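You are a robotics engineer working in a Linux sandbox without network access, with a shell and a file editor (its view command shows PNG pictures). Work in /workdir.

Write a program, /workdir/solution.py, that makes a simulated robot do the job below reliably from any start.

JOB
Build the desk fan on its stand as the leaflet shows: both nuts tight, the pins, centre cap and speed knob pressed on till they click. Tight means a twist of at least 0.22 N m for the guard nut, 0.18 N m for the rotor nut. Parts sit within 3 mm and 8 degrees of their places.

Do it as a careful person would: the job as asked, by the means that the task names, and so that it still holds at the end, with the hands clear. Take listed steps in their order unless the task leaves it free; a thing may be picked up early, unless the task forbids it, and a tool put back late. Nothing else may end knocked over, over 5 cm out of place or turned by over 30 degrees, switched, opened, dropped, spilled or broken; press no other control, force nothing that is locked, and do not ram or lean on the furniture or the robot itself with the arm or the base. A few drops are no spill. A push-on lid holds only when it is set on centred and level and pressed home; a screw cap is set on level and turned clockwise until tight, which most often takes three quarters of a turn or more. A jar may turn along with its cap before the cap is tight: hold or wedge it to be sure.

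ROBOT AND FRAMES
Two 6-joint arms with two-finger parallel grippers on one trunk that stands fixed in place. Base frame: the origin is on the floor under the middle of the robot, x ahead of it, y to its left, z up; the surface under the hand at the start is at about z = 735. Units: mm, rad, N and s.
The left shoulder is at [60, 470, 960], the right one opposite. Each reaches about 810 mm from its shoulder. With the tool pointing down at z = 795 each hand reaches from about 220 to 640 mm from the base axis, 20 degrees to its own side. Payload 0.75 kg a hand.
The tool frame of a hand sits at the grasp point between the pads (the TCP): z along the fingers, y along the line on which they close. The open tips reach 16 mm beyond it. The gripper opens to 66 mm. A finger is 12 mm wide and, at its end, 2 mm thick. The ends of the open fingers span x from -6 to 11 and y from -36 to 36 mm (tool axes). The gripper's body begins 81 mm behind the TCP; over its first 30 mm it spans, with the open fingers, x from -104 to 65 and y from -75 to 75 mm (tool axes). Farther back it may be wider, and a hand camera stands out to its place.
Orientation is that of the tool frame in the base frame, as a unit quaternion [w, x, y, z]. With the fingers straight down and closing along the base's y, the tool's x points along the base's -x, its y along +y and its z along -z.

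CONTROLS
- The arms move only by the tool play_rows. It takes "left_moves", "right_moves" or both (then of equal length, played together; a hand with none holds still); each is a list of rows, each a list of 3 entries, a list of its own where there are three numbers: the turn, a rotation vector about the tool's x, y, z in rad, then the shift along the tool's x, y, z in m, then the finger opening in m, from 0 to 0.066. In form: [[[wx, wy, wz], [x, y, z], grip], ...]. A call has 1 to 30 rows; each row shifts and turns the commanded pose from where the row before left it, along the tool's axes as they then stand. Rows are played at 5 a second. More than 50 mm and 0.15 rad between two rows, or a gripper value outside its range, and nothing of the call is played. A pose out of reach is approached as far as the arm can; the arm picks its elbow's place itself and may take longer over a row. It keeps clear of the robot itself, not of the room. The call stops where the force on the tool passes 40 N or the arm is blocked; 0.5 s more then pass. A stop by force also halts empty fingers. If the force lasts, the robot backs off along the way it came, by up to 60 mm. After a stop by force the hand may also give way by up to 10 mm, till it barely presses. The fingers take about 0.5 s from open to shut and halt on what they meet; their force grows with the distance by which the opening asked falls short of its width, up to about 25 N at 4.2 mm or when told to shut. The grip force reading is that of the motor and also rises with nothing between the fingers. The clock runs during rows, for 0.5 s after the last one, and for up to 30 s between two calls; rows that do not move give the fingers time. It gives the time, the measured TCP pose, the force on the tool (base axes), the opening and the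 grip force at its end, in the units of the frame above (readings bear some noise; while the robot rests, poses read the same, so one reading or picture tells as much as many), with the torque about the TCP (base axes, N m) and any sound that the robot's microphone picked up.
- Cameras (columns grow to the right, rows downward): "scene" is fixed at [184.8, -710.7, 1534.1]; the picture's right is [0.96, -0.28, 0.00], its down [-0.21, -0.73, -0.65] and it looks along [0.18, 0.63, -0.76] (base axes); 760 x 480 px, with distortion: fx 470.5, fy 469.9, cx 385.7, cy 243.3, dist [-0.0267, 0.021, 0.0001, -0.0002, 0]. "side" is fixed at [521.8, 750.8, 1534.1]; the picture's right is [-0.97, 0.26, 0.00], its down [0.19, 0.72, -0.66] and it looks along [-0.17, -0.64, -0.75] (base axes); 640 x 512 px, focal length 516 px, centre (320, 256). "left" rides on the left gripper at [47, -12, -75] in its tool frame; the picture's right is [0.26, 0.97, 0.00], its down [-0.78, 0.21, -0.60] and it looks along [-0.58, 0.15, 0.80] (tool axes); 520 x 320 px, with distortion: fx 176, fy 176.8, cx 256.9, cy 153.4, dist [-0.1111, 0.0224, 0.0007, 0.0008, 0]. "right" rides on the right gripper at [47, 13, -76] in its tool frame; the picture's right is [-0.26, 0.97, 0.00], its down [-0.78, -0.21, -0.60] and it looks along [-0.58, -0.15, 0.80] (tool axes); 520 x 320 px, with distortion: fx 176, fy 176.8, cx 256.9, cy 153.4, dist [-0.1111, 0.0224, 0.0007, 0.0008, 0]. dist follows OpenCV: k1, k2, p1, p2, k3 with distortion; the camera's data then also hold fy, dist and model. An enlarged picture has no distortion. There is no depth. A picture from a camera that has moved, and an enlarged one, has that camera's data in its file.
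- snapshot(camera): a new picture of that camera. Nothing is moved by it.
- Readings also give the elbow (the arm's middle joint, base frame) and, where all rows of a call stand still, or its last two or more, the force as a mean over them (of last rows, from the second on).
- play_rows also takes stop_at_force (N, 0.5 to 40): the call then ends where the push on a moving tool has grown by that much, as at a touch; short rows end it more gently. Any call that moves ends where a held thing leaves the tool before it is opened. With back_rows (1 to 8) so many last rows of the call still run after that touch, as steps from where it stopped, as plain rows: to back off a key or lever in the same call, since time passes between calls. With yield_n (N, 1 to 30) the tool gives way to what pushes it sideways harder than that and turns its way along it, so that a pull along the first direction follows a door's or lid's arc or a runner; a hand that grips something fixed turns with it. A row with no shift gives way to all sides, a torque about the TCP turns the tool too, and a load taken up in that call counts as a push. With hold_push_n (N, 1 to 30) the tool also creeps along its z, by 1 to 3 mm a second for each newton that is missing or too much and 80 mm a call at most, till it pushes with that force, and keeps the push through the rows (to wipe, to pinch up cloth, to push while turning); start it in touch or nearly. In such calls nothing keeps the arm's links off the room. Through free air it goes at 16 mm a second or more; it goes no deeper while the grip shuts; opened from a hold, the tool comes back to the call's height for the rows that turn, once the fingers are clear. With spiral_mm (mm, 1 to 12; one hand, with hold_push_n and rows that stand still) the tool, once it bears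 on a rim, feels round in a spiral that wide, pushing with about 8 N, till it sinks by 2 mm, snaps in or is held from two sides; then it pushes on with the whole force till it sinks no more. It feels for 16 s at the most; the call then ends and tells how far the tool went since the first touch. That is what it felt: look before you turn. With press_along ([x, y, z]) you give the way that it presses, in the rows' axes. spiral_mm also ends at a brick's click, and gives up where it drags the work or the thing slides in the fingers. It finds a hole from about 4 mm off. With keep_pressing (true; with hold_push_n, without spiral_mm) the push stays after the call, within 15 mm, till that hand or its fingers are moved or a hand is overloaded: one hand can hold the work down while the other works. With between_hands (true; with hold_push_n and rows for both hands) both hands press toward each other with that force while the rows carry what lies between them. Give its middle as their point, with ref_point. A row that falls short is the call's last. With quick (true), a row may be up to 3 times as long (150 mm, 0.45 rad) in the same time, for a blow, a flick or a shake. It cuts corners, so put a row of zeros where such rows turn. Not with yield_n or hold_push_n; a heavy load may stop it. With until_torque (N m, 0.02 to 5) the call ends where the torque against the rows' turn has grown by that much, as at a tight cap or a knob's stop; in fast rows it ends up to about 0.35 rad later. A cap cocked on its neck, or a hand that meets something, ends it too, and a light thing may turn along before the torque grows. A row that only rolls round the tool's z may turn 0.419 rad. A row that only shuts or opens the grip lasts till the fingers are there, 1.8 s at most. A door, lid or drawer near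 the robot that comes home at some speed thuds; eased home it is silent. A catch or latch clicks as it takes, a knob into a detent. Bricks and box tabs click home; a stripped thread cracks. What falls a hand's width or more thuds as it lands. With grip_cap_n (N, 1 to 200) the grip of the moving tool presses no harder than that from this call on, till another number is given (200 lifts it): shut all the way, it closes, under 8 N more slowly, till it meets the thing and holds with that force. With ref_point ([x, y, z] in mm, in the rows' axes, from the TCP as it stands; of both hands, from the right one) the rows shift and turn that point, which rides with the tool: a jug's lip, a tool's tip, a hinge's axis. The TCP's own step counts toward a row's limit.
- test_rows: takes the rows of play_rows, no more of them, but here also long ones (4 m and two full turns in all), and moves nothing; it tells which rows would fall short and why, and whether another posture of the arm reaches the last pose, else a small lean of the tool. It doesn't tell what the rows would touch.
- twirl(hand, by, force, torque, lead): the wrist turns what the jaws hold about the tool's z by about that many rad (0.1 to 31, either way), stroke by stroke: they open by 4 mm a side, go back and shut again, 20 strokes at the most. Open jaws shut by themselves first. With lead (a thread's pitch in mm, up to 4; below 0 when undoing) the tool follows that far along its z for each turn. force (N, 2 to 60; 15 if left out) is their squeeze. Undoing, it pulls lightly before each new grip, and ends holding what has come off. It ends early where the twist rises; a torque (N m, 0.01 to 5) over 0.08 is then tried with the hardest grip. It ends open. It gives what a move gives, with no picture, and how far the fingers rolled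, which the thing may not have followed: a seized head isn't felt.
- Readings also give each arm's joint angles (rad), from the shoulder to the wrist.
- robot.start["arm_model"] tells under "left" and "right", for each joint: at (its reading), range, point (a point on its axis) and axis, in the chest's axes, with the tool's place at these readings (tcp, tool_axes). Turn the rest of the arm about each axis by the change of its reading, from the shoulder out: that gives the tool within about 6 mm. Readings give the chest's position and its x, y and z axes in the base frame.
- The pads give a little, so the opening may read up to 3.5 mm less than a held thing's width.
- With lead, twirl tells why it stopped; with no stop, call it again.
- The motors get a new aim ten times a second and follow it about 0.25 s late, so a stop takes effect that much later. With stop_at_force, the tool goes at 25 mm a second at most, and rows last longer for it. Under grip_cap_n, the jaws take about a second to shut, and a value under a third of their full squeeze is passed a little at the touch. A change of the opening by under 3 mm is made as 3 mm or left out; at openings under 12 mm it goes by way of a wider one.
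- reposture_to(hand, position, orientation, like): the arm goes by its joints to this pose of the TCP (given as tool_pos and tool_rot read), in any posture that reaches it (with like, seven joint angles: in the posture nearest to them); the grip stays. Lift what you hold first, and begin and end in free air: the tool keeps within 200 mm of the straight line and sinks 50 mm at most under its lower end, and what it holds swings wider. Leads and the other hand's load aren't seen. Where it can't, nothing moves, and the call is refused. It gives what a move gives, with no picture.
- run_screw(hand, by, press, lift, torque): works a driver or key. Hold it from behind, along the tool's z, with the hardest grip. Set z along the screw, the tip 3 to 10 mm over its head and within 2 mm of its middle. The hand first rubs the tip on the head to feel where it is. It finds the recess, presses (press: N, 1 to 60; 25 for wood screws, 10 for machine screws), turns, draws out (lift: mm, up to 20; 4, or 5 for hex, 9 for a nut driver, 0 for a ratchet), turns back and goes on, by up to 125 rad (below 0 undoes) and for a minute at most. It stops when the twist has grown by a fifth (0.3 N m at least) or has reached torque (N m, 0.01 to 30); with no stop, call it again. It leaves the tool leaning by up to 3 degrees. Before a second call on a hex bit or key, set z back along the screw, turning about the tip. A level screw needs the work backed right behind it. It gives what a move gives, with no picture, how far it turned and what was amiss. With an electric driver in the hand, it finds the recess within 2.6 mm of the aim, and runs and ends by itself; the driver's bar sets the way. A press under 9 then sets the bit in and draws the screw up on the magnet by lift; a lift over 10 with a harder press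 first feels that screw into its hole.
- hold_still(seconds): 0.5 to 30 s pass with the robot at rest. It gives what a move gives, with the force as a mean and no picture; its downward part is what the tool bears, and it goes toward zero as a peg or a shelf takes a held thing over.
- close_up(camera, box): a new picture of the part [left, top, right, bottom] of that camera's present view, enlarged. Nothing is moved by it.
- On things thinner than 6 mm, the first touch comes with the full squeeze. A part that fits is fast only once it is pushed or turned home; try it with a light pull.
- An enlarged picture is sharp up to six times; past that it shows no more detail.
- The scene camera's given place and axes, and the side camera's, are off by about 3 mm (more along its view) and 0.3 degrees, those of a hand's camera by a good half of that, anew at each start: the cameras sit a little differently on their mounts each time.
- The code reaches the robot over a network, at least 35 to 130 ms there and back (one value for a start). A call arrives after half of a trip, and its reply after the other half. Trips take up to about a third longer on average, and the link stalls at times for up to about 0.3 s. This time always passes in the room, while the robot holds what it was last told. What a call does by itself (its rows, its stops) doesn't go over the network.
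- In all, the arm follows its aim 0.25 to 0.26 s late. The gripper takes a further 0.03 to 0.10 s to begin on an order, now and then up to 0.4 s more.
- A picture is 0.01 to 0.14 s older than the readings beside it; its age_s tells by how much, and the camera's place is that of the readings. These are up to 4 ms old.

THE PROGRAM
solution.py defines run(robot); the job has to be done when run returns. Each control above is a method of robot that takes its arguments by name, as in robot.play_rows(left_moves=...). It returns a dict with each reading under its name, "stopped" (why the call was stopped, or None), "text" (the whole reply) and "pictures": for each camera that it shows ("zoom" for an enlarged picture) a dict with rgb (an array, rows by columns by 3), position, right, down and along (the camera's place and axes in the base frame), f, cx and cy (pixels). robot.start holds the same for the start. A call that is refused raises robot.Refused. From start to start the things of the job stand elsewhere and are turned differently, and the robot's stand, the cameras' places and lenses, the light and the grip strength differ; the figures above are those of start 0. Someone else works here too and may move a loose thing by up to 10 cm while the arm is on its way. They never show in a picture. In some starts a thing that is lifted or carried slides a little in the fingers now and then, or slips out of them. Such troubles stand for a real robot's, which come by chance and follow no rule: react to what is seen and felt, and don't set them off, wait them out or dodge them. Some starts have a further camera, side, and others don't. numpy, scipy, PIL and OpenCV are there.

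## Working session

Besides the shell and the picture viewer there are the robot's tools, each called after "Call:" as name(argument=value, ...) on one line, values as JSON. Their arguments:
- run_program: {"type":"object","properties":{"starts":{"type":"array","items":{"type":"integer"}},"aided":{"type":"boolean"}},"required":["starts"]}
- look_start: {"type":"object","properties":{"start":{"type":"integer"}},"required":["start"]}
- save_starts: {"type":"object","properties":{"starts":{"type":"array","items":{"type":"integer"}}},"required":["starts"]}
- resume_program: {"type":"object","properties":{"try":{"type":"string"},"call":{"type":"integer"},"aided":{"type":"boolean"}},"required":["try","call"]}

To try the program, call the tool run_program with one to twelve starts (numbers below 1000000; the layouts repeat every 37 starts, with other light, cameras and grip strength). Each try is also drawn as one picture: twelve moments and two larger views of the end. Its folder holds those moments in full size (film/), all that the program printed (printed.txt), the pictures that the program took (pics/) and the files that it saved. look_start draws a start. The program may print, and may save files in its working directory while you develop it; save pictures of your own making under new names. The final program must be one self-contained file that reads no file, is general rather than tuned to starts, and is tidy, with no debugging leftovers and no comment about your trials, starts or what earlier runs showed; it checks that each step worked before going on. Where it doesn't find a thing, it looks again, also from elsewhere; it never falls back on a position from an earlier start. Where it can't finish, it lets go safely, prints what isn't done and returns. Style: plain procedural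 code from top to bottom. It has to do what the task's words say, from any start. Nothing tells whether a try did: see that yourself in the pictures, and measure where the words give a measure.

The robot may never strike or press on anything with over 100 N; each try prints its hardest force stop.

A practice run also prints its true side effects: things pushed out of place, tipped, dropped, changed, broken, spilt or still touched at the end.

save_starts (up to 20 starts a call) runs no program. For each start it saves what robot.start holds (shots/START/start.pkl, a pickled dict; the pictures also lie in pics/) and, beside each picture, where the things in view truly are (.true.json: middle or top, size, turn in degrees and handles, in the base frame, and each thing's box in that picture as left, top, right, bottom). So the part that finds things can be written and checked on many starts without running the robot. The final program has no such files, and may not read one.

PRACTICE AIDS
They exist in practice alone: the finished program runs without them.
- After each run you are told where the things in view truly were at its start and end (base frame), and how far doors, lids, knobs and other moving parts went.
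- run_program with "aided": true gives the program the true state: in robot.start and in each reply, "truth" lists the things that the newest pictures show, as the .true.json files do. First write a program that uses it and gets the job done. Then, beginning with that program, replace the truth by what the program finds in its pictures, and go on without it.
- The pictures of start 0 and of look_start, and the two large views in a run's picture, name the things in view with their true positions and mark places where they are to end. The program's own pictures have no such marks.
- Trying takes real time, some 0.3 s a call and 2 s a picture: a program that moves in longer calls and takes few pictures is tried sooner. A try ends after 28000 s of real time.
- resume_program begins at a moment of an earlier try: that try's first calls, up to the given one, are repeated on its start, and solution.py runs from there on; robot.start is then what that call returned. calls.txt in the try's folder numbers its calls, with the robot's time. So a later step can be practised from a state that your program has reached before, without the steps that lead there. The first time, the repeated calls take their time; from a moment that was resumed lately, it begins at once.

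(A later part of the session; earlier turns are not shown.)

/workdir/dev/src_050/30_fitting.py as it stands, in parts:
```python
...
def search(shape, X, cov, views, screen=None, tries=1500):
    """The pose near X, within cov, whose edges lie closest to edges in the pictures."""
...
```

```bash
cd /workdir; cat dev/src/80_mounting.py dev/src/85_nuts.py
```

```text
# ---------------------------------------------------------------- mounting a part

# kind: the part that takes it, and its heights on the stand where it meets something narrow
FITS = {"knob": ("stand", 28.2), "rear guard": ("stand", 97.7), "guard nut": ("stand", 109.5),
        "spacer": ("stand", 167, 136.4), "hub": ("stand", 167, 136.4), "blade": ("hub", 138.9),
        "cover": ("stand", 167, 155), "rotor nut": ("stand", 167), "front guard": ("rear guard", 139),
        "pin": ("front guard", 158.8), "cap": ("front guard", 201.3)}
FIRMLY = (7, 11, 15, 19, 23, 27, 30, 33)  # N
IN_THE_GRIP = {"knob": FIRMLY[:5], "cap": FIRMLY[:5], "pin": FIRMLY[:1]}  # what they bear without slipping
WITH_THE_TIPS = {"knob": FIRMLY, "cap": FIRMLY, "pin": FIRMLY, "blade": FIRMLY[:2]}


def fan_for(kind):
    """The stand's frame as the part that takes this kind shows it."""
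    base = FITS[kind][0]
    return where(base) @ upright(z=-SEATS.get(base, 0))


def height_of(name):
    return (inv(fan_for(NODES[name]["kind"])) @ where(name))[2, 3]


def open_seats(name):
    kind = NODES[name]["kind"]
    seats = seats_for(kind)
    for other in mounted():
        if other != name and NODES[other]["kind"] == kind:
            seats = seats[norm((fan_for(kind) @ seats - where(other))[:, :3, 3], axis=1) > 12]
    return seats


def tool_for(name, seat, height):
    """The tool's pose that holds the part over its seat, at this height on the stand."""
    return fan_for(NODES[name]["kind"]) @ raised(seat, height - seat[2, 3]) @ inv(NODES[name]["pose"])


def look_at_fan(cameras, *names):
    """Looks how the stand has shifted, and at these parts."""
    loosen("stand", on_top(1, 0.5))
    guard = [name for name in mounted() if name in ("rear guard", "front guard")][-1:]
    for last in (False, True):
        found = [look(camera, "stand", on_top(4, 4), on_top(10, 15), least=0.66) for camera in cameras]
        if any(found) or last or not any(search_near(c, "stand", 45, 0.68) for c in cameras if c not in HANDS):
            break
    for camera, name in itertools.product(cameras, dict.fromkeys(guard + list(names))):
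        if name != "stand":
            look(camera, name, *[] if any(found) else [on_top(2, 1.5)])


def nearest_seat(name):
    seats = open_seats(name)
    misses = fan_for(NODES[name]["kind"]) @ seats - where(name)
    return seats[norm(misses[:, :3] * [30, 30, 30, 1], axis=(1, 2)).argmin()]


def off_seat(name):
    """How far the part is from the nearest seat: mm sideways, mm too high, and degrees."""
    miss = inv(fan_for(NODES[name]["kind"]) @ nearest_seat(name)) @ where(name)
    angle = lean_of(miss) if NODES[name]["kind"] in ROUND else norm(rotvec(miss))
    return norm(miss[:2, 3]), miss[2, 3], angle / DEG


def suppose_in_place(name, parent):
    """For a part that has left the fingers at its place: it most likely stands in there."""
    kind = NODES[name]["kind"]
    base = FITS[kind][0]
    put_node(name, base, inv(where(base)) @ fan_for(kind) @ raised(nearest_seat(name), 3), spread((1, 1, 3), 3))
    hang(name, parent)


def bring(name):
    """Fetches the part and holds it over its place. Gives the hand and the seat."""
    kind = NODES[name]["kind"]
    (base, gate, *_), seats = FITS[kind], open_seats(name)
    proud = 4 * (kind == "pin")  # the fingers leave a pin before it is pressed home
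    way = fetch(name, raised(fan_for(kind) @ seats, proud), gate - SEATS[kind] - proud + 22, kind in TIGHT)
    hand, seat = way["hand"], seats[way["index"]]
    for rise in (max(25, 160 - gate) if kind != "knob" else 25, 0):
        above = column(hand, tool_for(name, seat, gate + 18), rise)
        if not above:
            raise Trouble(f"out of the {hand} arm's reach")
        travel(hand, true_tool(hand, above[-1]))
        check_load(hand, name)
        look_at_fan([*fixed_cameras(), hand], base, name)
    return hand, seat


def line_up(hand, name, seat, gate):
    """Holds the part just over its way in."""
    if height_of(name) < gate + 3:
        slide_to(hand, raised(where(hand), gate + 9 - height_of(name)), 4)
    slide_to(hand, tool_for(name, seat, gate + 6), 5, rest=1)
    check_load(hand, name)
    look_at_fan([hand], FITS[NODES[name]["kind"]][0])
    settle(hand, tool_for(name, seat, gate + 2.5), (0.6, 1.2, 0.8), NODES[name]["pose"][:3, 3])
    say("lined up", off_seat(name)[0] < 0.7, rel(name))  # dev


def press_down(hand, name, forces, height):
    press(hand, NODES[name]["pose"][:3, 3], forces, height_of(name) - height)


def feel_round(hand):
    """Feels in a spiral for the way in."""
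    arm, down = ARMS[hand], (-where(hand)[2, :3]).tolist()
    if not send(hand, [arm["aim"]] * 5, hold_push_n=8, spiral_mm=3, press_along=down)["stopped"]:
        send(hand, [arm["aim"]] * 8, hold_push_n=1, press_along=down)
        arm["aim"] = arm["q"] + SAG


def enter(hand, name, seat, gate):
    """Gets the part past a narrow place."""
    inside = max(gate - 2.5, seat[2, 3] + 1.5)
    for _ in range(4):
        line_up(hand, name, seat, gate)
        push_to(hand, tool_for(name, seat, max(gate - 5.5, seat[2, 3] - 2)), 2)
        say("pushed", rel(name))  # dev
        press_down(hand, name, (4,), inside)
        if height_of(name) > inside and not JOB.clicks and name != "rear guard":  # held by its rim, it would tip
            feel_round(hand)
            say("spiral", rel(name))  # dev
            press_down(hand, name, (4,), inside)
        if JOB.clicks:
            return
        check_load(hand, name)
        look_at_fan([hand], FITS[NODES[name]["kind"]][0])
        aside, _, angle = off_seat(name)
        say("load", rel(name), np.array(off_seat(name)))  # dev
        if height_of(name) < inside + 0.5 and aside < 3 + max(inside - height_of(name), 0) / 4 and angle < 9:
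            return
    raise Trouble(f"the {name} does not go in")


def release(hand, name):
    bear(hand, 0)
    let_go(hand, name, FITS[NODES[name]["kind"]][0])
    if off_seat(name)[1] < -2:
        suppose_in_place(name, NODES[name]["parent"])


def is_home(name):
    kind = NODES[name]["kind"]
    return JOB.clicks > 0 if kind in CLICKING else kind in TIGHT or (np.abs(off_seat(name)) < (2.4, 1.8, 6.5)).all()


def check_seat(hand, name):
    """Looks whether the part sits as it should, unless a click or its twist has shown that. One that can be pressed
    home afterwards only has to stand in its place."""
    kind = NODES[name]["kind"]
    base = FITS[kind][0]
    loosen(name, spread((0.5, 0.5, 2), 1))
    look_at_fan([*fixed_cameras(), hand], base)
    found = [look(camera, name, spread(3, 6)) for camera in (hand, *fixed_cameras())]
    say("DONE", rel(name), np.array(off_seat(name)), [bool(f) for f in found])  # dev
    in_place = is_home(name) or kind in WITH_THE_TIPS and (np.abs(off_seat(name)) < (3, 9, 12)).all()
    if not (JOB.clicks or kind in TIGHT or any(found) and in_place):
        hang(name, None)
        raise Trouble(f"the {name} does not sit right")
    if is_home(name):
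        seat = inv(where(base)) @ fan_for(kind) @ nearest_seat(name)
        pin_down(name, base, seat, spread((0.4, 0.4, 1), (0.7, 0.7, 1e3 if kind in ROUND else 1.5)))


def top_of(name):
    return frame(apply(where(name), (0, 0, shape_of(name)["edges"][:, 2].max())))


def press_home(name):
    """Presses on the middle of the part with the shut fingertips."""
    hand, touch = easiest_approach(name, top_of(name), NAIL, 0)
    park(other_hand(hand))
    travel(hand, raised(top_of(name) @ touch, 20), 0)
    look_at_fan([hand], name)
    slide_to(hand, raised(top_of(name) @ touch, 3.5), 5)
    settle(hand, raised(top_of(name) @ touch, 3.5), (0.9, 1.5, 3), NAIL)
    push_to(hand, raised(top_of(name) @ touch, -2))
    say("down", apply(where(hand), NAIL) - top_of(name)[:3, 3])  # dev
    JOB.tried.append((hand, where(hand)))
    press(hand, NAIL, WITH_THE_TIPS[NODES[name]["kind"]], off_seat(name)[1] + 6, top_of(name)[:3, 3])
    bear(hand, 0)
    draw_up(hand, 30)
    loosen(name, spread((0, 0, 4), 2))
    return hand


def push_down(hand, name, seat):
    """Pushes the part to its seat. Where it binds, the hand eases off and centres it anew."""
    kind = NODES[name]["kind"]
    for _ in range(3):
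        push_to(hand, tool_for(name, seat, SEATS[kind] - 1))
        say("down", rel(name))  # dev
        if kind in CLICKING or height_of(name) < SEATS[kind] + 6:
            break
        push_to(hand, tool_for(name, seat, height_of(name) + 1))
        say("eased", rel(name))  # dev
    press_down(hand, name, IN_THE_GRIP.get(kind, (3, 7)), SEATS[kind] + (-2.5 if kind in CLICKING else 0.7))


def put_on(name):
    kind = NODES[name]["kind"]
    hand, seat = bring(name)
    for gate in FITS[kind][1:]:
        if gate == FITS[kind][1] or height_of(name) > gate - 2.5:
            enter(hand, name, seat, gate)
    if not JOB.clicks and (kind in CLICKING or height_of(name) > SEATS[kind] + 1.2):
        push_down(hand, name, seat)
    if kind == "front guard":  # its lugs have to lie right over those of the rear guard
        settle(hand, tool_for(name, seat, SEATS[kind] + 1), (0.6, 1, 0.4), NODES[name]["pose"][:3, 3])
    if kind == "pin" and not JOB.clicks and height_of(name) > SEATS[kind] + 5.5:  # it may stand on the lower lug
        feel_round(hand)
        say("spiral", rel(name))  # dev
    release(hand, name)
    check_seat(hand, name)


def fit_on(name):
    clicking = NODES[name]["kind"] in CLICKING
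    if not (clicking and name in mounted()):
        put_on(name)
    for _ in range(2):
        if not is_home(name):
            check_seat(press_home(name), name)
    if not is_home(name):
        if not clicking or off_seat(name)[1] > 4.5:  # it has not caught yet, so it can be taken off again
            hang(name, None)
        raise Trouble(f"the {name} does not go home")


# ---------------------------------------------------------------- the nuts

STROKE = 2.85  # the wrist rolls from so far on one side to so far on the other
STEADYING = {"guard nut": 11, "rotor nut": 7}  # N; the harder the press on a nut, the sooner the fingers slip round it


def rolled(hand):
    return -SIDE[hand] * ARMS[hand]["q"][5]


def roll(hand, by, step, **options):
    """Rolls the wrist, clockwise seen from the hand. Gives whether it was stopped."""
    arm, n = ARMS[hand], int(np.ceil(abs(by) / step + 1e-6))
    for k in range(0, n, 30):
        rows = [[[0, 0, by / n], [0, 0, 0], arm["opening"] / 1000]] * min(30, n - k)
        reply = JOB.robot.play_rows(**{hand + "_moves": rows}, **options)
        take_readings(reply)
        arm["aim"] = arm["q"] if reply["stopped"] else arm["aim"] - np.eye(6)[5] * SIDE[hand] * by / n * len(rows)
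        if reply["stopped"]:
            return True
    return False


def leave_on_thread(hand, name):
    on_shaft = upright(z=max(height_of(name), SEATS[name]))
    bear(hand, 0)
    let_go(hand, name, "stand", 12 * (ARMS[hand]["width"] > 5))  # fingers that have lost it stay shut beside it
    put_node(name, "stand", on_shaft, spread((0.3, 0.3, 2), 0.5))


def regrip(hand, name):
    """Lets go, rolls back above the nut, looks how high it stands and takes it anew."""
    width, height, clearance = GRIPS[name]
    leave_on_thread(hand, name)
    ARMS[hand]["opening"] = width + 2 * clearance
    roll(hand, -STROKE - rolled(hand), 0.41)
    rebase(hand)
    look_at_fan([hand, *fixed_cameras()], name)
    say("NUT", rel(name), rel("stand", None))  # dev
    T = where("stand") @ tips_at((0, 0, height_of(name) + height), 0, 0) @ frame((2.5, 0, 0))
    T = T @ upright(yaw=yaw_of(inv(T) @ where(hand)))
    slide_to(hand, raised(T, shape_of(name)["edges"][:, 2].max() - height + 4), 8)
    slide_to(hand, T, 5)
    for _ in range(2):
        if settle(hand, T, (1.2, 1.5, 1.2)):
            break
    set_fingers(hand, 0, 3)
    say("regrip", gap(where(hand), T)[:3], ARMS[hand]["width"])  # dev
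    hang(name, hand)
    if ARMS[hand]["width"] < width - 8:
        raise Trouble(f"the fingers did not close on the {name}")


def tighten(hand, name, force, margin):
    """Turns the nut on in small steps, and presses on it so that the stand does not turn along. The twist counts only
    while the fingertips are clear of what is under the nut."""
    bear(hand, force, (0, 0, TIP[2]))
    twists = [0]
    for _ in range(22):
        roll(hand, 0.03, 0.015)
        twists.append(-ARMS[hand]["twist"])
        say("twist", round(twists[-1], 2), round(apply(inv(where("stand")) @ where(hand), TIP)[2] - SEATS[name], 1))  # dev
        if apply(inv(where("stand")) @ where(hand), TIP)[2] < SEATS[name] + 2.5:
            break
        if min(twists[-2:]) > TIGHT[name] + margin:
            return True
    return False


def hold_on_thread(name):
    """Gets the nut onto its thread and into a hand that points along it. Gives that hand."""
    if name not in mounted():
        hand, seat = bring(name)
        enter(hand, name, seat, FITS[name][1])
        if not is_leaning(NODES[name]["pose"]):
            return hand
        leave_on_thread(hand, name)
        look_at_fan([hand, *fixed_cameras()], name)
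    way = easiest_grip(name, lambda grips: np.where(is_leaning(grips), np.inf, 0))
    grasp(name, way)
    return way["hand"]


def screw_on(name):
    hand, force, margin = hold_on_thread(name), STEADYING[name], 0.12
    for _ in range(24):
        high, stand = height_of(name) - SEATS[name], where("stand")
        if high > 2.2:
            push_to(hand, raised(where(hand), -2.5))
            roll(hand, STROKE - rolled(hand), 0.35, until_torque=0.2)
        elif roll(hand, max(STROKE - 0.7 - rolled(hand), 0), 0.1, until_torque=0.1) and high < 1.5:
            if tighten(hand, name, force, margin):
                release(hand, name)
                return check_seat(hand, name)
            margin = max(margin - 0.02, 0.06)
        say("stroke", round(high, 1), round(rolled(hand), 2), ARMS[hand]["width"])  # dev
        regrip(hand, name)
        if wrap(yaw_of(where("stand")) - yaw_of(stand)) < -6 * DEG:
            force = min(force + 3, 20)
    raise Trouble(f"the {name} does not get tight")
```

```bash
cd /workdir; awk '/===== guard nut/{f=1} f{print; if(++n>95) exit}' runs/050_start20/log.txt | cut -c1-330; sed -n 268,282p runs/050_start20/calls.txt | cut -c1-400
```

```text
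 232.3 c230 ===== guard nut
 232.3 c230 PLAN guard nut left cost 0.12 True [398.  54. 833.] tilt [0. 0.]
 238.8 c232   see 099 left guard nut m0.95 n226 s1  [0.3 0.2 0.9] [ 0.  -0.1  1.3]
 240.5 c234   see 100 left guard nut m0.94 n226 s1  [-0.3 -0.2 -0.2] [ 0.1 -0.1  0.4]
 245.7 c238 grip guard nut 47.8 [-0.69 -0.53 -0.11]
 247.3 c240   see 101 left guard nut m0.93 n259 s0  [0.5 0.4 0.2] [ 0.1  0.  -3.1]
 252.3 c242   see 102 left guard nut m0.91 n271 s0  [ 0.  0. -0.] [-0.1  0.   0.3]
 252.3 c243   see 103 scene stand m0.80 n619 s0  [-0.1 -0.2  0.3] [-0.1  0.   0. ]
 252.3 c244   see 104 side stand m0.80 n737 s0  [0.2 0.3 0.4] [-0.  -0.1 -0.1]
 252.3 c245   see 105 left stand m0.86 n318 s0  [ 0.4 -0.3 -0.1] [-0.1 -0.  -0.1]
 252.3 c246   see 106 scene rear guard m0.91 n721 s0  [-0.5 -0.7  1.1] [ 0. -0.  0.]
 252.3 c247   see 107 scene guard nut m0.94 n63 s1  [-1.2 -1.   1.9] [ 0.1 -0.2 -2. ]
 252.3 c248   see 108 side rear guard m0.92 n724 s0  [0.4 0.5 1.1] [-0. -0. -0.]
 252.3 c249   see 109 side guard nut m0.93 n92 s2  [-0.   0.5 -0.2] [-0.  -0.2  0.2]
 252.3 c250   see 110 left rear guard m0.91 n685 s7  [ 0.3 -0.2  0.6] [-0.1 -0.1 -0. ]
 252.3 c251   see 111 left guard nut m0.88 n357 s0  [ 0.  -0.  -0.1] [-0.1  0.  -0.9]
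 257.7 c253   see 112 left guard nut m0.87 n254 s0  [-0.  -0.  -0.1] [ 0.1  0.  -0.1]
 257.7 c254   see 113 scene stand m0.75 n517 s0  [-0.1 -0.2  0.3] [-0.  0.  0.]
 257.7 c255   see 114 side stand m0.81 n593 s0  [ 0.  0. -0.] [-0.1 -0.  -0.1]
 257.7 c256   see 115 left stand m0.83 n314 s1  [-0.4  0.2 -0.1] [-0.1  0.1 -0.2]
 257.7 c257   see 116 scene rear guard m0.90 n734 s0  [-0.4 -0.6  1. ] [ 0.  -0.   0.1]
 257.7 c258   see 117 scene guard nut m0.90 n61 s1  [-0.2 -0.  -0.1] [-0.1 -0.3  0.7]
 257.7 c259   see 118 side rear guard m0.92 n734 s0  [0.4 0.6 1. ] [-0. -0.  0.]
 257.7 c260   see 119 side guard nut m0.90 n83 s15  [1.3 2.1 0.7] [-0.5  0.2  0. ]
 257.7 c261   see 120 left rear guard m0.91 n675 s25  [ 0.1 -0.2  1.8] [-0.3  0.2  0.4]
 257.7 c262   see 121 left guard nut m0.87 n334 s0  [-0.1 -0.1  0. ] [ 0.1 -0.1  0.3]
 262.8 c264   see 122 left guard nut m0.86 n242 s0  [-0.1  0.   0.1] [ 0.1 -0.1  2.6]
 262.8 c265   see 123 left stand m0.84 n245 s6  [ 0.5  0.4 -1.7] [-0.3  0.   0.1]
 262.8 c266   see 124 left rear guard m0.87 n652 s5  [ 0.3  0.2 -1. ] [-0.2  0.  -0. ]
 268.8 c272 lined up True guard nut rel [  0.09   0.09 112.92] [-0.2  0.2 15.2]
 270.6 c273 pushed guard nut rel [  1.36   3.2  107.35] [ 0.5 -0.5 15.1]
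 271.7 c274 bear 4 [-3.5  4.8  7.8] [-0.   -0.05  0.03]
 279.8 c275   < play_rows stopped in row 5 (left hand): the force on the tool passed its limit at 40 N (the readings are from after the stop); the commanded pose is now the measured one ['the left tool went since the first touch: [-3.8, 1.8, -9.3]']
 279.8 c275 spiral guard nut rel [ 0.37 -1.12 98.25] [-0.3 -1.3 15.9]
 279.8 c276   see 125 left guard nut m0.80 n219 s11  [ 4.1 -3.7  7.4] [ 1.2 -0.3 -1.2]
 279.8 c277   see 126 left stand m0.76 n194 s17  [ 3.  -3.8 -1.2] [ 0.   0.  -1.2]
 279.8 c278   see 127 left rear guard m0.47 n604 s17 BAD [-0.9  0.7  0.7] [ 0.3  0.6 -0.2]
 279.8 c278 load guard nut rel [  0.44   0.21 106.15] [ 0.  -0.  17.3] [0.48 7.85 0.04]
 284.4 c280 stroke 7.9 2.84 45.2
 292.3 c285   see 128 left stand m0.70 n267 s17  [-6.2  4.8 -0.6] [ 0.3  0.3 -1.2]
 292.3 c286   see 129 scene stand m0.76 n408 s8  [-2.   1.8 -0.4] [ 0.  -0.1 -0.1]
 292.3 c287   see 130 side stand m0.75 n576 s1  [-0.2 -0.1 -0.4] [-0.1 -0.  -0. ]
 292.3 c288   see 131 left rear guard m0.46 n604 s32 BAD [1.2 1.3 0.7] [-0.2  0.7  0.1]
 292.3 c289   see 132 left guard nut m0.87 n282 s0  [-0.1  0.1 -0. ] [-0.2  0.   2.7]
 292.3 c290   see 133 scene rear guard m0.19 n714 s2 BAD [ 0.1  0.1 -0. ] [ 0.   0.1 -0.2]
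 292.3 c291   see 134 scene guard nut m0.90 n135 s2  [-0.4 -0.5  1.9] [-0.2  0.1  1.1]
 292.3 c292   see 135 side rear guard m0.25 n728 s10 BAD [1.3 1.1 2.6] [0.2 0.1 0.2]
 292.3 c293   see 136 side guard nut m0.91 n166 s1  [0.1 0.2 0.8] [ 0.2 -0.2  0.4]
 292.3 c293 NUT guard nut rel [ -0.01  -0.03 106.1 ] [ 0.  -0.1  0. ] stand rel [395.66  55.11 735.03] [ -0.   -0.1 -96.7]
 301.0 c297 regrip [ 0.63 -0.34 -0.01] 46.8
 306.1 c299 stroke 7.8 2.84 45.8
 313.6 c304   see 137 left stand m0.76 n279 s2  [-0.1 -0.5 -0.6] [ 0.2  0.2 -0.6]
 313.6 c305   see 138 scene stand m0.81 n419 s1  [ 0.3 -0.2 -0.5] [ 0.1 -0.   0.1]
 313.6 c306   see 139 side stand m0.76 n548 s0  [-0.1 -0.1 -0.3] [-0.1 -0.   0. ]
 313.6 c307   see 140 left rear guard m0.43 n603 s31 BAD [0.9 1.3 0.9] [-0.1  0.5  0.1]
 313.6 c308   see 141 left guard nut m0.89 n275 s0  [-0.1  0.1  0.2] [-0.2  0.   0.5]
 313.6 c309   see 142 scene rear guard m0.19 n719 s1 BAD [-0.2 -0.4  0.8] [-0.   0.1  0. ]
 313.6 c310   see 143 scene guard nut m0.89 n125 s1  [-0.2 -0.4  1.2] [-0.1  0.2 -0.4]
 313.6 c311   see 144 side rear guard m0.23 n728 s4 BAD [0.9 0.9 2.2] [ 0.1 -0.1  0.1]
 313.6 c312   see 145 side guard nut m0.94 n152 s1  [-0.3 -0.3 -0.3] [ 0.3 -0.2  1. ]
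 313.6 c312 NUT guard nut rel [ -0.01  -0.06 104.82] [-0.  -0.1  0. ] stand rel [396.    54.27 735.03] [ -0.   -0.1 -97. ]
 321.8 c316 regrip [-0.18 -0.76  1.1 ] 48.0
 326.9 c318 stroke 6.5 2.84 46.8
 334.4 c323   see 146 left stand m0.75 n262 s1  [-0.4  1.1 -0.5] [0.2 0.2 0.1]
 334.4 c324   see 147 scene stand m0.79 n418 s1  [ 0.3  0.7 -0.6] [ 0.1 -0.1  0.1]
 334.4 c325   see 148 side stand m0.76 n562 s0  [-0.1 -0.1 -0.2] [-0.1 -0.   0. ]
 334.4 c326   see 149 left rear guard m0.43 n605 s31 BAD [1.  1.3 0.7] [-0.1  0.5  0.3]
 334.4 c327   see 150 left guard nut m0.90 n278 s0  [-0.2  0.3 -0.1] [-0.2 -0.2  0.4]
 334.4 c328   see 151 scene rear guard m0.20 n718 s0 BAD [-0.  -0.2  0.3] [-0.  0.  0.]
 334.4 c329   see 152 scene guard nut m0.83 n122 s1  [-0.8 -1.3  2.6] [-0.2  0.3  1.7]
 334.4 c330   see 153 side rear guard m0.23 n725 s5 BAD [1.7 2.  3.9] [-0.1  0.1 -0.1]
 334.4 c331   see 154 side guard nut m0.90 n160 s1  [-0.2 -0.2  0.1] [ 0.2 -0.2  1.8]
 334.4 c331 NUT guard nut rel [ -0.01  -0.06 103.49] [ 0.  -0.1  0. ] stand rel [396.04  54.99 735.03] [ -0.   -0.1 -96.8]
 342.8 c335 regrip [-0.29 -0.35  0.5 ] 48.8
 347.9 c337 stroke 5.2 2.83 48.8
 355.4 c342   see 155 left stand m0.79 n277 s1  [ 0.1  0.  -0.5] [ 0.   0.1 -0.6]
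 355.4 c343   see 156 scene stand m0.80 n423 s1  [ 0.6  0.4 -0.7] [ 0.1 -0.  -0. ]
 355.4 c344   see 157 side stand m0.77 n523 s0  [-0.1 -0.1 -0.3] [-0.1 -0.  -0. ]
 355.4 c345   see 158 left rear guard m0.44 n603 s34 BAD [0.9 1.3 0.9] [-0.   0.5  0.3]
 355.4 c346   see 159 left guard nut m0.90 n276 s0  [-0.1  0.3  0.1] [-0.1 -0.   1.1]
 355.4 c347   see 160 scene rear guard m0.21 n716 s1 BAD [ 0.2  0.2 -0.3] [0.1 0.1 0.1]
 355.4 c348   see 161 scene guard nut m0.97 n127 s0  [-0.3 -0.6  1.2] [-0.2  0.2  1.2]
 355.4 c349   see 162 side rear guard m0.24 n722 s4 BAD [1.  1.1 2.6] [ 0.1 -0.   0.1]
 355.4 c350   see 163 side guard nut m0.92 n161 s1  [-0.2 -0.2  0.1] [ 0.2 -0.2 -1.6]
 355.4 c350 NUT guard nut rel [ -0.04  -0.03 102.2 ] [-0.  -0.1  0. ] stand rel [396.55  55.   735.03] [ -0.   -0.1 -97.3]
 363.0 c353 regrip [-0.83  0.5   0.03] 48.0
 368.2 c355 stroke 3.9 2.84 47.5
 375.7 c360   see 164 left stand m0.79 n282 s2  [ 0.8 -1.  -0.5] [ 0.1 -0.  -0.8]
 375.7 c361   see 165 scene stand m0.81 n414 s1  [ 0.7 -0.2 -0.5] [ 0.1 -0.  -0.1]
 375.7 c362   see 166 side stand m0.77 n532 s0  [ 0.  -0.1 -0.2] [-0.1 -0.  -0. ]
 375.7 c363   see 167 left rear guard m0.45 n605 s34 BAD [1.1 1.3 0.9] [-0.1  0.5  0.2]
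 375.7 c364   see 168 left guard nut m0.91 n277 s1  [-0.3  0.4  0.3] [-0.2 -0.2 -2.6]
 375.7 c365   see 169 scene rear guard m0.20 n717 s4 BAD [ 0.2  0.3 -0.5] [ 0.1  0.1 -0.4]
 375.7 c366   see 170 scene guard nut m0.88 n125 s0  [ 0.1 -0.1  0.1] [-0.1  0.2  1.6]
 375.7 c367   see 171 side rear guard m0.23 n731 s10 BAD [1.5 1.6 3.8] [ 0.1 -0.1 -0.3]
 375.7 c368   see 172 side guard nut m0.92 n152 s0  [-0.   0.   0.2] [ 0.1 -0.1 -1.1]
268 265.4 s play_rows
269 266.2 s play_rows
270 267.1 s play_rows
271 267.9 s play_rows
272 268.8 s play_rows
273 270.6 s play_rows
274 271.7 s play_rows
275 279.8 s play_rows
276 279.9 s close_up
277 280.3 s close_up
278 280.7 s close_up
279 281.9 s play_rows
280 284.4 s play_rows
281 285.9 s play_rows
282 287.5 s play_rows
```

```bash
cd /workdir; cat dev/src/50_motion.py dev/src/55_looking.py
```

```text
# ---------------------------------------------------------------- moving an arm

# the joints that a small correction may move together
JOINT_SETS = ([0, 1, 2, 3, 4, 5], [0, 2, 3, 4, 5], [0, 1, 3, 4, 5], [0, 3, 4, 5], [0, 2, 5], [2, 4], [0, 5])


def joints_to(hand, T, slack=0.0):
    """What the joints will read when the tool truly stands at T; NaN where they pass their limits by over slack."""
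    q = joints_for(hand, T @ inv(NODES[hand]["pose"])) - NODES[hand + " arm"]["pose"]
    return np.where(((q > LOWEST - slack) & (q < HIGHEST + slack)).all(-1, keepdims=True), q, np.nan)


def true_tool(hand, q):
    return tool_at(hand, q + NODES[hand + " arm"]["pose"]) @ NODES[hand]["pose"]


def between(A, B, step=10.0):
    """Poses on the straight way from A to B, without A."""
    way = gap(A, B)
    n = int(np.ceil(max(norm(way[:3]) / step, norm(way[3:]) * 250 / step, 1e-6)))
    return [nudged(A, way * k / n) for k in range(1, n + 1)]


def send(hand, aims, opening=None, **options):
    """Plays joint aims, split into rows that are short enough."""
    arm, rows = ARMS[hand], []
    arm["opening"] = arm["opening"] if opening is None else opening
    for aim in aims:
        for n in itertools.count(1):
            poses = [tool_at(hand, arm["aim"] + (aim - arm["aim"]) * k / n) for k in range(n + 1)]
            piece = [row_between(A, B, arm["opening"]) for A, B in zip(poses, poses[1:])]
            if all(norm(turn) < 0.145 and norm(shift) < 0.045 for turn, shift, _ in piece):
                break
        rows, arm["aim"] = rows + piece, aim
    for k in range(0, len(rows), 30):
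        reply = JOB.robot.play_rows(**{hand + "_moves": rows[k:k + 30]}, **options)
        take_readings(reply)
        if reply["stopped"]:
            arm["aim"] = arm["q"]
            break
    return reply


def rebase(hand, known=False):
    """In free air the aim lies within the joints' play, on a side that may be known; all beyond is drift."""
    arm, play = ARMS[hand], play_at(ARMS[hand]["q"])
    arm["side"] = np.where(known, arm["side"], np.clip((arm["aim"] - arm["q"] - SAG) / play, -1, 1))
    arm["aim"] = arm["q"] + SAG + arm["side"] * play


def lead(hand, path, opening=None, rest=0):
    """Leads the joints along a path of readings, with aims that are ahead of it by their play."""
    arm, aims = ARMS[hand], []
    for last, q in zip([arm["q"]] + path, path):
        arm["side"] = arm["side"] + np.clip(abs(q - last) / 0.002, 0, 1) * (np.sign(q - last) - arm["side"])
        aims.append(q + SAG + arm["side"] * play_at(q))
    return send(hand, aims + aims[-1:] * rest, opening)


def follow(hand, path, opening=None, rest=0):
    """Moves through free air."""
    arm, start = ARMS[hand], ARMS[hand]["q"]
    reply = lead(hand, path, opening, rest)
    if reply["stopped"]:
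        raise Trouble(f"the {hand} arm was stopped: {reply['stopped']}")
    if len(path) == 1:
        arm["side"] = np.sign(arm["q"] - start)
    unlikely = np.maximum(play_at(arm["q"]) - arm["side"] * (arm["aim"] - arm["q"] - SAG), 0)
    rebase(hand, abs(arm["q"] - start) > 0.0015 + 0.25 * unlikely)
    if "out of reach" in reply["text"] and norm(gap(tool_at(hand, arm["q"]), tool_at(hand, path[-1]))[:3]) > 5:
        raise Trouble(f"the {hand} arm fell short")


def path_through(hand, poses):
    path = joints_to(hand, np.array(poses), 0.06)
    if np.isnan(path).any():
        raise Trouble(f"out of the {hand} arm's reach")
    return list(path)


def slide_to(hand, T, step=15.0, opening=None, rest=0):
    return follow(hand, path_through(hand, between(where(hand), T, step)), opening, rest)


def push_to(hand, T, step=3.0):
    """Like slide_to, but the tool may be held back on its way."""
    lead(hand, path_through(hand, between(where(hand), T, step)), rest=1)


def bear(hand, force, point=TIP, sideways=(0, 0)):
    """Makes the soft joints press this point of the tool down, and sideways, with so many N and with nothing else."""
    arm = ARMS[hand]
    J = jacobian(hand, arm["q"], apply(tool_at(hand, arm["q"]), point))[:3]
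    twist = np.r_[sideways, -force] @ J / 1000 / STIFFNESS
    arm["side"] = np.clip(2 * twist / play_at(arm["q"]), -1, 1)
    aim = arm["q"] + SAG + arm["side"] * play_at(arm["q"]) + twist
    rows = 1 + int(norm(gap(tool_at(hand, arm["aim"]), tool_at(hand, aim))[:3]) / 6)
    return send(hand, [*np.linspace(arm["aim"], aim, rows + 1)[1:], aim])


def press(hand, point, forces, sink, over=None):
    """Bears down with one force after the other, till something clicks, or the tool's point has sunk by so many mm
    or slips aside. The point may be kept over a place."""
    start = apply(where(hand), point)
    for force in forces:
        now = apply(where(hand), point)
        astray = (now - (start if over is None else over))[:2]
        if JOB.clicks or start[2] - now[2] >= sink or norm(astray) > 4:
            break
        reply = bear(hand, force, point, -1.2 * astray * (over is not None))
        if reply["stopped"] or "out of reach" in reply["text"]:
            break
        say("bear", force, ARMS[hand]["force"], apply(where(hand), point) - (start if over is None else over))  # dev


def settle(hand, T, within=(0.7, 1.5, 0.8), point=(0, 0, 0)):
    """Corrects the tool until its point is at T within so many mm sideways, mm in height and degrees. Gives up where
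    something holds the tool up."""
    arm, heights = ARMS[hand], [0, 0]
    weights = 1 / np.array([within[0]] * 2 + [within[1]] + [within[2] * DEG] * 3)
    for _ in range(6):
        miss = gap(where(hand) @ frame(point), T @ frame(point))
        if norm(miss[:3]) > 20:
            raise Trouble(f"the {hand} hand is far from where it should be")
        if norm(miss[:2]) < within[0] and abs(miss[2]) < within[1] and norm(miss[3:]) < within[2] * DEG:
            return True
        heights.append(-miss[2])
        if min(heights[-3:]) > within[1] and heights[-1] > 0.7 * heights[-3]:
            break
        miss[2] *= not -within[1] < miss[2] < 0
        J = jacobian(hand, arm["q"], apply(tool_at(hand, arm["q"]), point)) * weights[:, None]
        steps, costs = np.zeros((len(JOINT_SETS), 6)), []
        for step, free in zip(steps, JOINT_SETS):
            step[free] = np.linalg.solve(J[:, free].T @ J[:, free] + np.eye(len(free)) / 0.03 ** 2,
                                         J[:, free].T @ (miss * weights))
            doubt = (0.15 * play_at(arm["q"]) * abs(np.sign(step) - arm["side"]) + 0.0004) * (step != 0)
            costs.append(norm(miss * weights - J @ step) ** 2 + norm(J * doubt) ** 2)
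        follow(hand, [arm["q"] + 0.8 * steps[np.argmin(costs)]])
    return False


def set_fingers(hand, opening, wait=2, **options):
    return send(hand, [ARMS[hand]["aim"]] * wait, opening, **options)


# ---------------------------------------------------------------- looking

def shape_of(name):
    return SHAPES[NODES[name]["kind"]]


def parts():
    return [name for name, node in NODES.items() if "kind" in node]


def mounted():
    return [name for name in parts() if NODES[name]["parent"] not in (None, *HANDS)]


def corners_of(name):
    return apply(where(name), shape_of(name)["edges"][:, :3])


def whole_view(camera):
    return dict(CAMERAS[camera], pose=where(camera + " camera"))


def zoom(camera, points, margin=0.0):
    """An enlarged picture of the points and margin mm around them, or None if they are out of view."""
    view = whole_view(camera)
    depth = apply(inv(view["pose"]), points)[:, 2]
    uv = project(view, points)[depth > 20]
    if not in_view(view, uv).any():
        return None
    pad = view["f"] * margin / depth[depth > 20].min()
    low, high = np.clip(uv.min(0) - pad, 0, view["size"]), np.clip(uv.max(0) + pad, 0, view["size"])
    half = view["size"] * np.clip(((high - low) / view["size"]).max(), 1 / 6, 1) / 2
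    middle = np.clip((low + high) / 2, half, view["size"] - half)
    box = [int(round(v)) for v in (*(middle - half), *(middle + half))]
    picture = JOB.robot.close_up(camera=camera, box=box)["pictures"]["zoom"]
    return dict(view_of(picture, view["pose"]), camera=camera)


def arm_shape(hand, q):
    """The arm's links and the gripper's body, as far as they hide things from another camera."""
    shape, body = new_shape(), new_shape()
    T, points, _ = linkage(hand, q)
    for a, b, r in ((points[0] - (0, 0, 150), points[0], 70), (points[0], points[2], 55), (points[2], points[3], 40),
                    (apply(T, (0, 0, -235)), apply(T, (0, 0, -110)), 42)):
        add_tube(shape, a, b, r)
    for x0, x1, y in ((-30, 30, 76), (-106, 65, 25)):
        add_block(body, rectangle(x0, x1, -y, y, -81), (0, 0, -60))
    return joined((shape, np.eye(4)), (body, T))


def robot_parts(camera):
    """The pairs of shape and pose with which the robot may hide things from the camera."""
    return ([(finger_shape(ARMS[hand]["width"]), where(hand)) for hand in HANDS]
            + [(arm_shape(hand, ARMS[hand]["q"] + NODES[hand + " arm"]["pose"]), np.eye(4))
               for hand in HANDS if hand != camera])


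def screen_for(name, view):
    """All else that may hide the part in this view."""
    eye, target = view["pose"][:3, 3], where(name)[:3, 3]
    placed = robot_parts(view["camera"])
    for other in parts():
        X = where(other)
        share = np.clip((X[:3, 3] - target) @ (eye - target) / norm(eye - target) ** 2, 0, 1)
        sizes = sum(norm(shape_of(n)["edges"][:, :3], axis=1).max() for n in (name, other))
        if other != name and norm(target + share * (eye - target) - X[:3, 3]) < sizes:
            placed.append((shape_of(other), X))
    return joined(*placed)


def measure(name, view, drifts=(), least=0.62, shape=None):
    """Fits the part in the view and, if it is clearly there, takes that in. Where it fits badly, the part may
    have moved by one of the drifts. Gives the fit, or None."""
    if view is None:
        return None
    view["pose"] = where(view["camera"] + " camera")
    X, A = relative(name, view["camera"] + " camera")
    distance = norm(X[:3, 3] - view["pose"][:3, 3])
    sight = unit(X[:3, 3] - view["pose"][:3, 3])
    size = np.ptp((shape or shape_of(name))["edges"][:, :3], axis=0).max()
    noise = spread(0.12, max(0.15, 20 / size))
    noise[:3, :3] += np.outer(sight, sight) * (max(0.003, 0.25 / size) * distance) ** 2
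    if NODES[name].get("kind") in ROUND:
        noise[3:, 3:] += np.outer(X[:3, 2], X[:3, 2]) * 0.1 ** 2
    screen, best = None if shape else screen_for(name, view), {"match": -1}
    for drift in (np.zeros((6, 6)), *drifts):
        cov = A @ JOB.cov @ A.T + turned(drift, where(NODES[name]["parent"])[:3, :3])
        found = fit(shape or shape_of(name), X, 1.5 * cov + noise, [view], screen)
        if best["match"] < 0 or found["match"] > best["match"] + 0.05 or best["surprise"] > 30:
            best = dict(found, drift=drift)
        if best["count"] <= 25 or best["match"] > 0.8 and best["surprise"] < 30:
            break
    NODES[name]["hidden"] = best["count"] <= 25
    good = best["match"] > least and best["count"] > 25 and best["surprise"] < 40
    seen(name, view, shape or shape_of(name), best, screen, good, X)  # dev
    if good:
        loosen(name, best["drift"])
        damp = np.linalg.inv(np.eye(6) + best["info"] @ noise)
        learn(relative(name, view["camera"] + " camera")[1], damp @ best["info"], damp @ best["pull"])
    return best if good else None


def look(camera, name, *drifts, least=0.62):
    A = relative(name, camera + " camera")[1]
    doubt = np.sqrt(np.trace((A @ JOB.cov @ A.T + sum(drifts[:1]))[:3, :3]))
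    return measure(name, zoom(camera, corners_of(name), 3 + 2 * doubt), drifts, least)


def on_top(mm, deg):
    """How a thing may drift that stays on what it rests on."""
    return spread((mm, mm, 0), (0, 0, deg))


def fixed_cameras():
    return [camera for camera in CAMERAS if camera not in HANDS]


def find_own_fingers(hand):
    """Where the hand's camera sits, from the outline of the open fingers."""
    shape = dict(finger_shape(ARMS[hand]["width"]), blocks=[])
    return measure(hand, zoom(hand, apply(where(hand), shape["edges"][:, :3]), 3), (), 0.6, shape)
```

```bash
cd /workdir; RUN=050 dev/V 20 3 520 120 124 125 127 131 133
```

```text
(no output)
```

View /workdir/view/a.png

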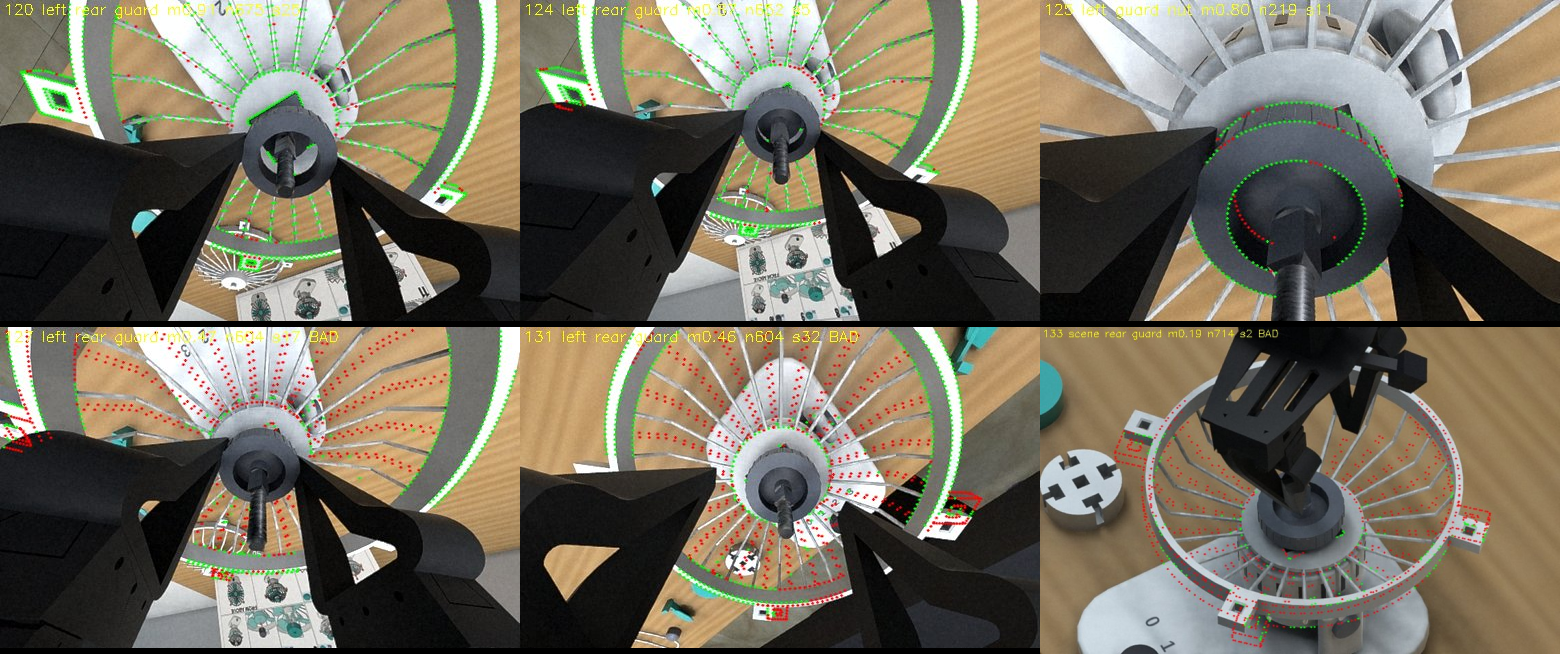

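```bash
cd /workdir; python - <<'E'
import glob,re,collections
import numpy as np
st=collections.defaultdict(list)
for f in sorted(glob.glob('runs/04[3579]*/log.txt')+glob.glob('runs/050*/log.txt')):
    L=[l for l in open(f) if ' see ' not in l]
    for i,l in enumerate(L):
        m=re.search(r'pushed ([a-z ]+?)( \d)? rel \[([^\]]*)\]',l)
        if m:
            p=[float(x) for x in m.group(3).split()];sp=None;ld=None;stop=''
            for k in L[i+1:i+8]:
                if 'pushed' in k or '=====' in k: break
                a=re.search(r'spiral .*? rel \[([^\]]*)\]',k)
                if a and ld is None: sp=[float(x) for x in a.group(1).split()]
                if 'passed its limit' in k: stop='STOP'
                a=re.search(r'load .*? rel \[([^\]]*)\]',k)
                if a: ld=[float(x) for x in a.group(1).split()];break
            st[m.group(1)].append((f.split('/')[1],p,sp,ld,stop))
for k,v in st.items():
    s=[x for x in v if x[2]]
    print(k,len(v),'spirals',len(s))
    if k in('guard nut','rotor nut','hub','spacer','cover','front guard','cap','knob'):
        for x in s: print('    ',x[0],x[1][2],'->',x[2][2],'->',x[3] and x[3][2],x[4])
v=st['guard nut'];print(np.sort([x[1][2] for x in v]).round(1));print(np.sort([x[3][2] for x in v if x[3]]).round(1))
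v=st['rotor nut'];print(np.sort([x[1][2] for x in v]).round(1));print(np.sort([x[3][2] for x in v if x[3]]).round(1))
E
grep -l "passed its limit" runs/04[3579]*/log.txt runs/050*/log.txt
```

```text
knob 62 spirals 18
     043_start14 27.96 -> 20.7 -> 20.53 
     043_start154 28.13 -> 20.65 -> 20.51 
     043_start165 29.57 -> 21.23 -> 21.18 
     043_start19 29.12 -> 20.67 -> 20.82 
     043_start202 27.84 -> 20.6 -> 20.72 
     045_start16 28.47 -> 20.36 -> 20.6 
     045_start46 28.11 -> 19.23 -> None 
     045_start51 28.3 -> 20.51 -> 20.45 
     045_start91 28.99 -> 20.94 -> 21.13 
     047_start13 28.49 -> 23.15 -> 25.5 
     047_start17 29.42 -> 19.66 -> 20.26 
     049_start187 29.11 -> 21.04 -> 21.28 
     049_start192 28.44 -> 20.78 -> 20.8 
     049_start199 29.09 -> 20.78 -> 20.98 
     049_start203 28.29 -> 20.78 -> 20.62 
     050_start20 29.09 -> 19.67 -> 20.18 
     050_start29 28.63 -> 20.18 -> 20.55 
     050_start30 29.26 -> 19.73 -> 20.57 
rear guard 63 spirals 0
guard nut 57 spirals 2
     047_start11 107.01 -> 106.08 -> 106.3 
     050_start20 107.35 -> 98.25 -> 106.15 STOP
spacer 111 spirals 5
     045_start8 135.11 -> 120.1 -> 120.43 
     047_start11 134.92 -> 109.56 -> 110.3 
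     049_start11 136.93 -> 108.31 -> 109.74 
     049_start195 135.98 -> 111.21 -> 111.64 
     050_start30 137.14 -> 110.76 -> 111.07 
hub 107 spirals 7
     043_start19 166.56 -> 119.24 -> 120.29 
     045_start51 135.49 -> 120.85 -> 120.81 
     047_start11 136.15 -> 121.0 -> 120.96 
     047_start17 166.22 -> 120.84 -> 120.95 
     049_start192 165.66 -> 120.43 -> 120.9 
     049_start194 165.2 -> 120.47 -> 120.7 
     050_start29 166.49 -> 156.58 -> 157.42 
blade 226 spirals 54
cover 107 spirals 10
     043_start151 154.01 -> 154.4 -> 154.19 
     043_start18 154.26 -> 138.58 -> 138.88 
     043_start202 154.22 -> 138.52 -> 138.72 
     045_start17 154.46 -> 138.75 -> 138.81 
     045_start8 152.98 -> 137.95 -> 138.69 
     047_start74 154.67 -> 149.53 -> 149.76 
     049_start186 154.14 -> 148.06 -> 148.73 
     050_start21 153.98 -> 138.7 -> 138.67 
     050_start26 154.14 -> 147.87 -> 148.94 
     050_start29 154.29 -> 138.07 -> 138.7 
rotor nut 53 spirals 7
     043_start12 166.32 -> 160.18 -> 160.41 
     045_start46 166.24 -> 159.95 -> 160.24 
     045_start86 167.35 -> 158.87 -> 161.79 
     047_start77 167.62 -> 161.68 -> 162.43 
     049_start194 165.6 -> 159.71 -> 160.18 
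     049_start201 167.03 -> 161.03 -> 160.87 
     050_start28 166.16 -> 159.9 -> 162.58 
front guard 53 spirals 0
pin 211 spirals 7
cap 53 spirals 9
     043_start19 201.84 -> 196.0 -> 196.59 
     045_start8 201.17 -> 195.0 -> None 
     045_start91 202.04 -> 196.2 -> 196.74 
     047_start17 199.15 -> 195.71 -> 196.55 
     047_start49 199.48 -> 195.66 -> 196.26 
     049_start201 201.9 -> 198.66 -> 200.83 
     049_start203 201.7 -> 196.19 -> 196.4 
     050_start22 202.56 -> 195.75 -> 196.9 
     050_start25 202.19 -> 195.59 -> 196.45 
[105.7 105.8 105.8 105.9 106.  106.  106.  106.  106.1 106.1 106.1 106.1
 106.1 106.1 106.1 106.1 106.1 106.2 106.2 106.2 106.2 106.2 106.2 106.2
 106.2 106.2 106.3 106.3 106.3 106.3 106.3 106.3 106.4 106.4 106.4 106.4
 106.4 106.4 106.5 106.5 106.5 106.5 106.6 106.6 106.6 106.6 106.7 106.8
 106.8 106.8 106.9 107.  107.4 107.4 107.5 108.1 108.4]
[106.1 106.1 106.2 106.2 106.2 106.2 106.2 106.3 106.3 106.3 106.3 106.3
 106.3 106.3 106.3 106.3 106.3 106.3 106.4 106.4 106.4 106.4 106.4 106.4
 106.4 106.4 106.4 106.4 106.4 106.4 106.5 106.5 106.5 106.5 106.5 106.5
 106.5 106.5 106.6 106.6 106.6 106.6 106.6 106.6 106.6 106.7 106.7 106.7
 106.7 106.7 106.7 106.7 106.8 106.8 106.8 106.8 106.8]
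[160.6 160.6 160.6 160.7 160.7 160.7 160.7 160.7 160.7 160.8 160.9 160.9
 160.9 161.  161.  161.  161.  161.1 161.2 161.2 161.4 161.4 161.5 161.7
 161.8 161.8 162.1 162.2 162.2 162.2 162.4 162.4 162.7 162.8 162.8 162.9
 162.9 163.4 163.6 163.7 163.7 164.3 164.5 165.  165.6 166.  166.  166.2
 166.2 166.3 167.  167.4 167.6]
[160.2 160.2 160.4 160.6 160.6 160.6 160.7 160.7 160.7 160.8 160.8 160.8
 160.8 160.8 160.8 160.8 160.8 160.8 160.9 160.9 160.9 160.9 160.9 160.9
 161.  161.1 161.1 161.2 161.5 161.6 161.8 162.  162.1 162.1 162.1 162.1
 162.3 162.4 162.6 162.6 162.6 162.7 162.7 162.7 162.7 162.9 163.2 163.5
 163.6 163.7 163.8 164.  164.3]
runs/043_start12/log.txt
runs/043_start165/log.txt
runs/043_start19/log.txt
runs/043_start202/log.txt
runs/047_start93/log.txt
runs/050_start20/log.txt
```

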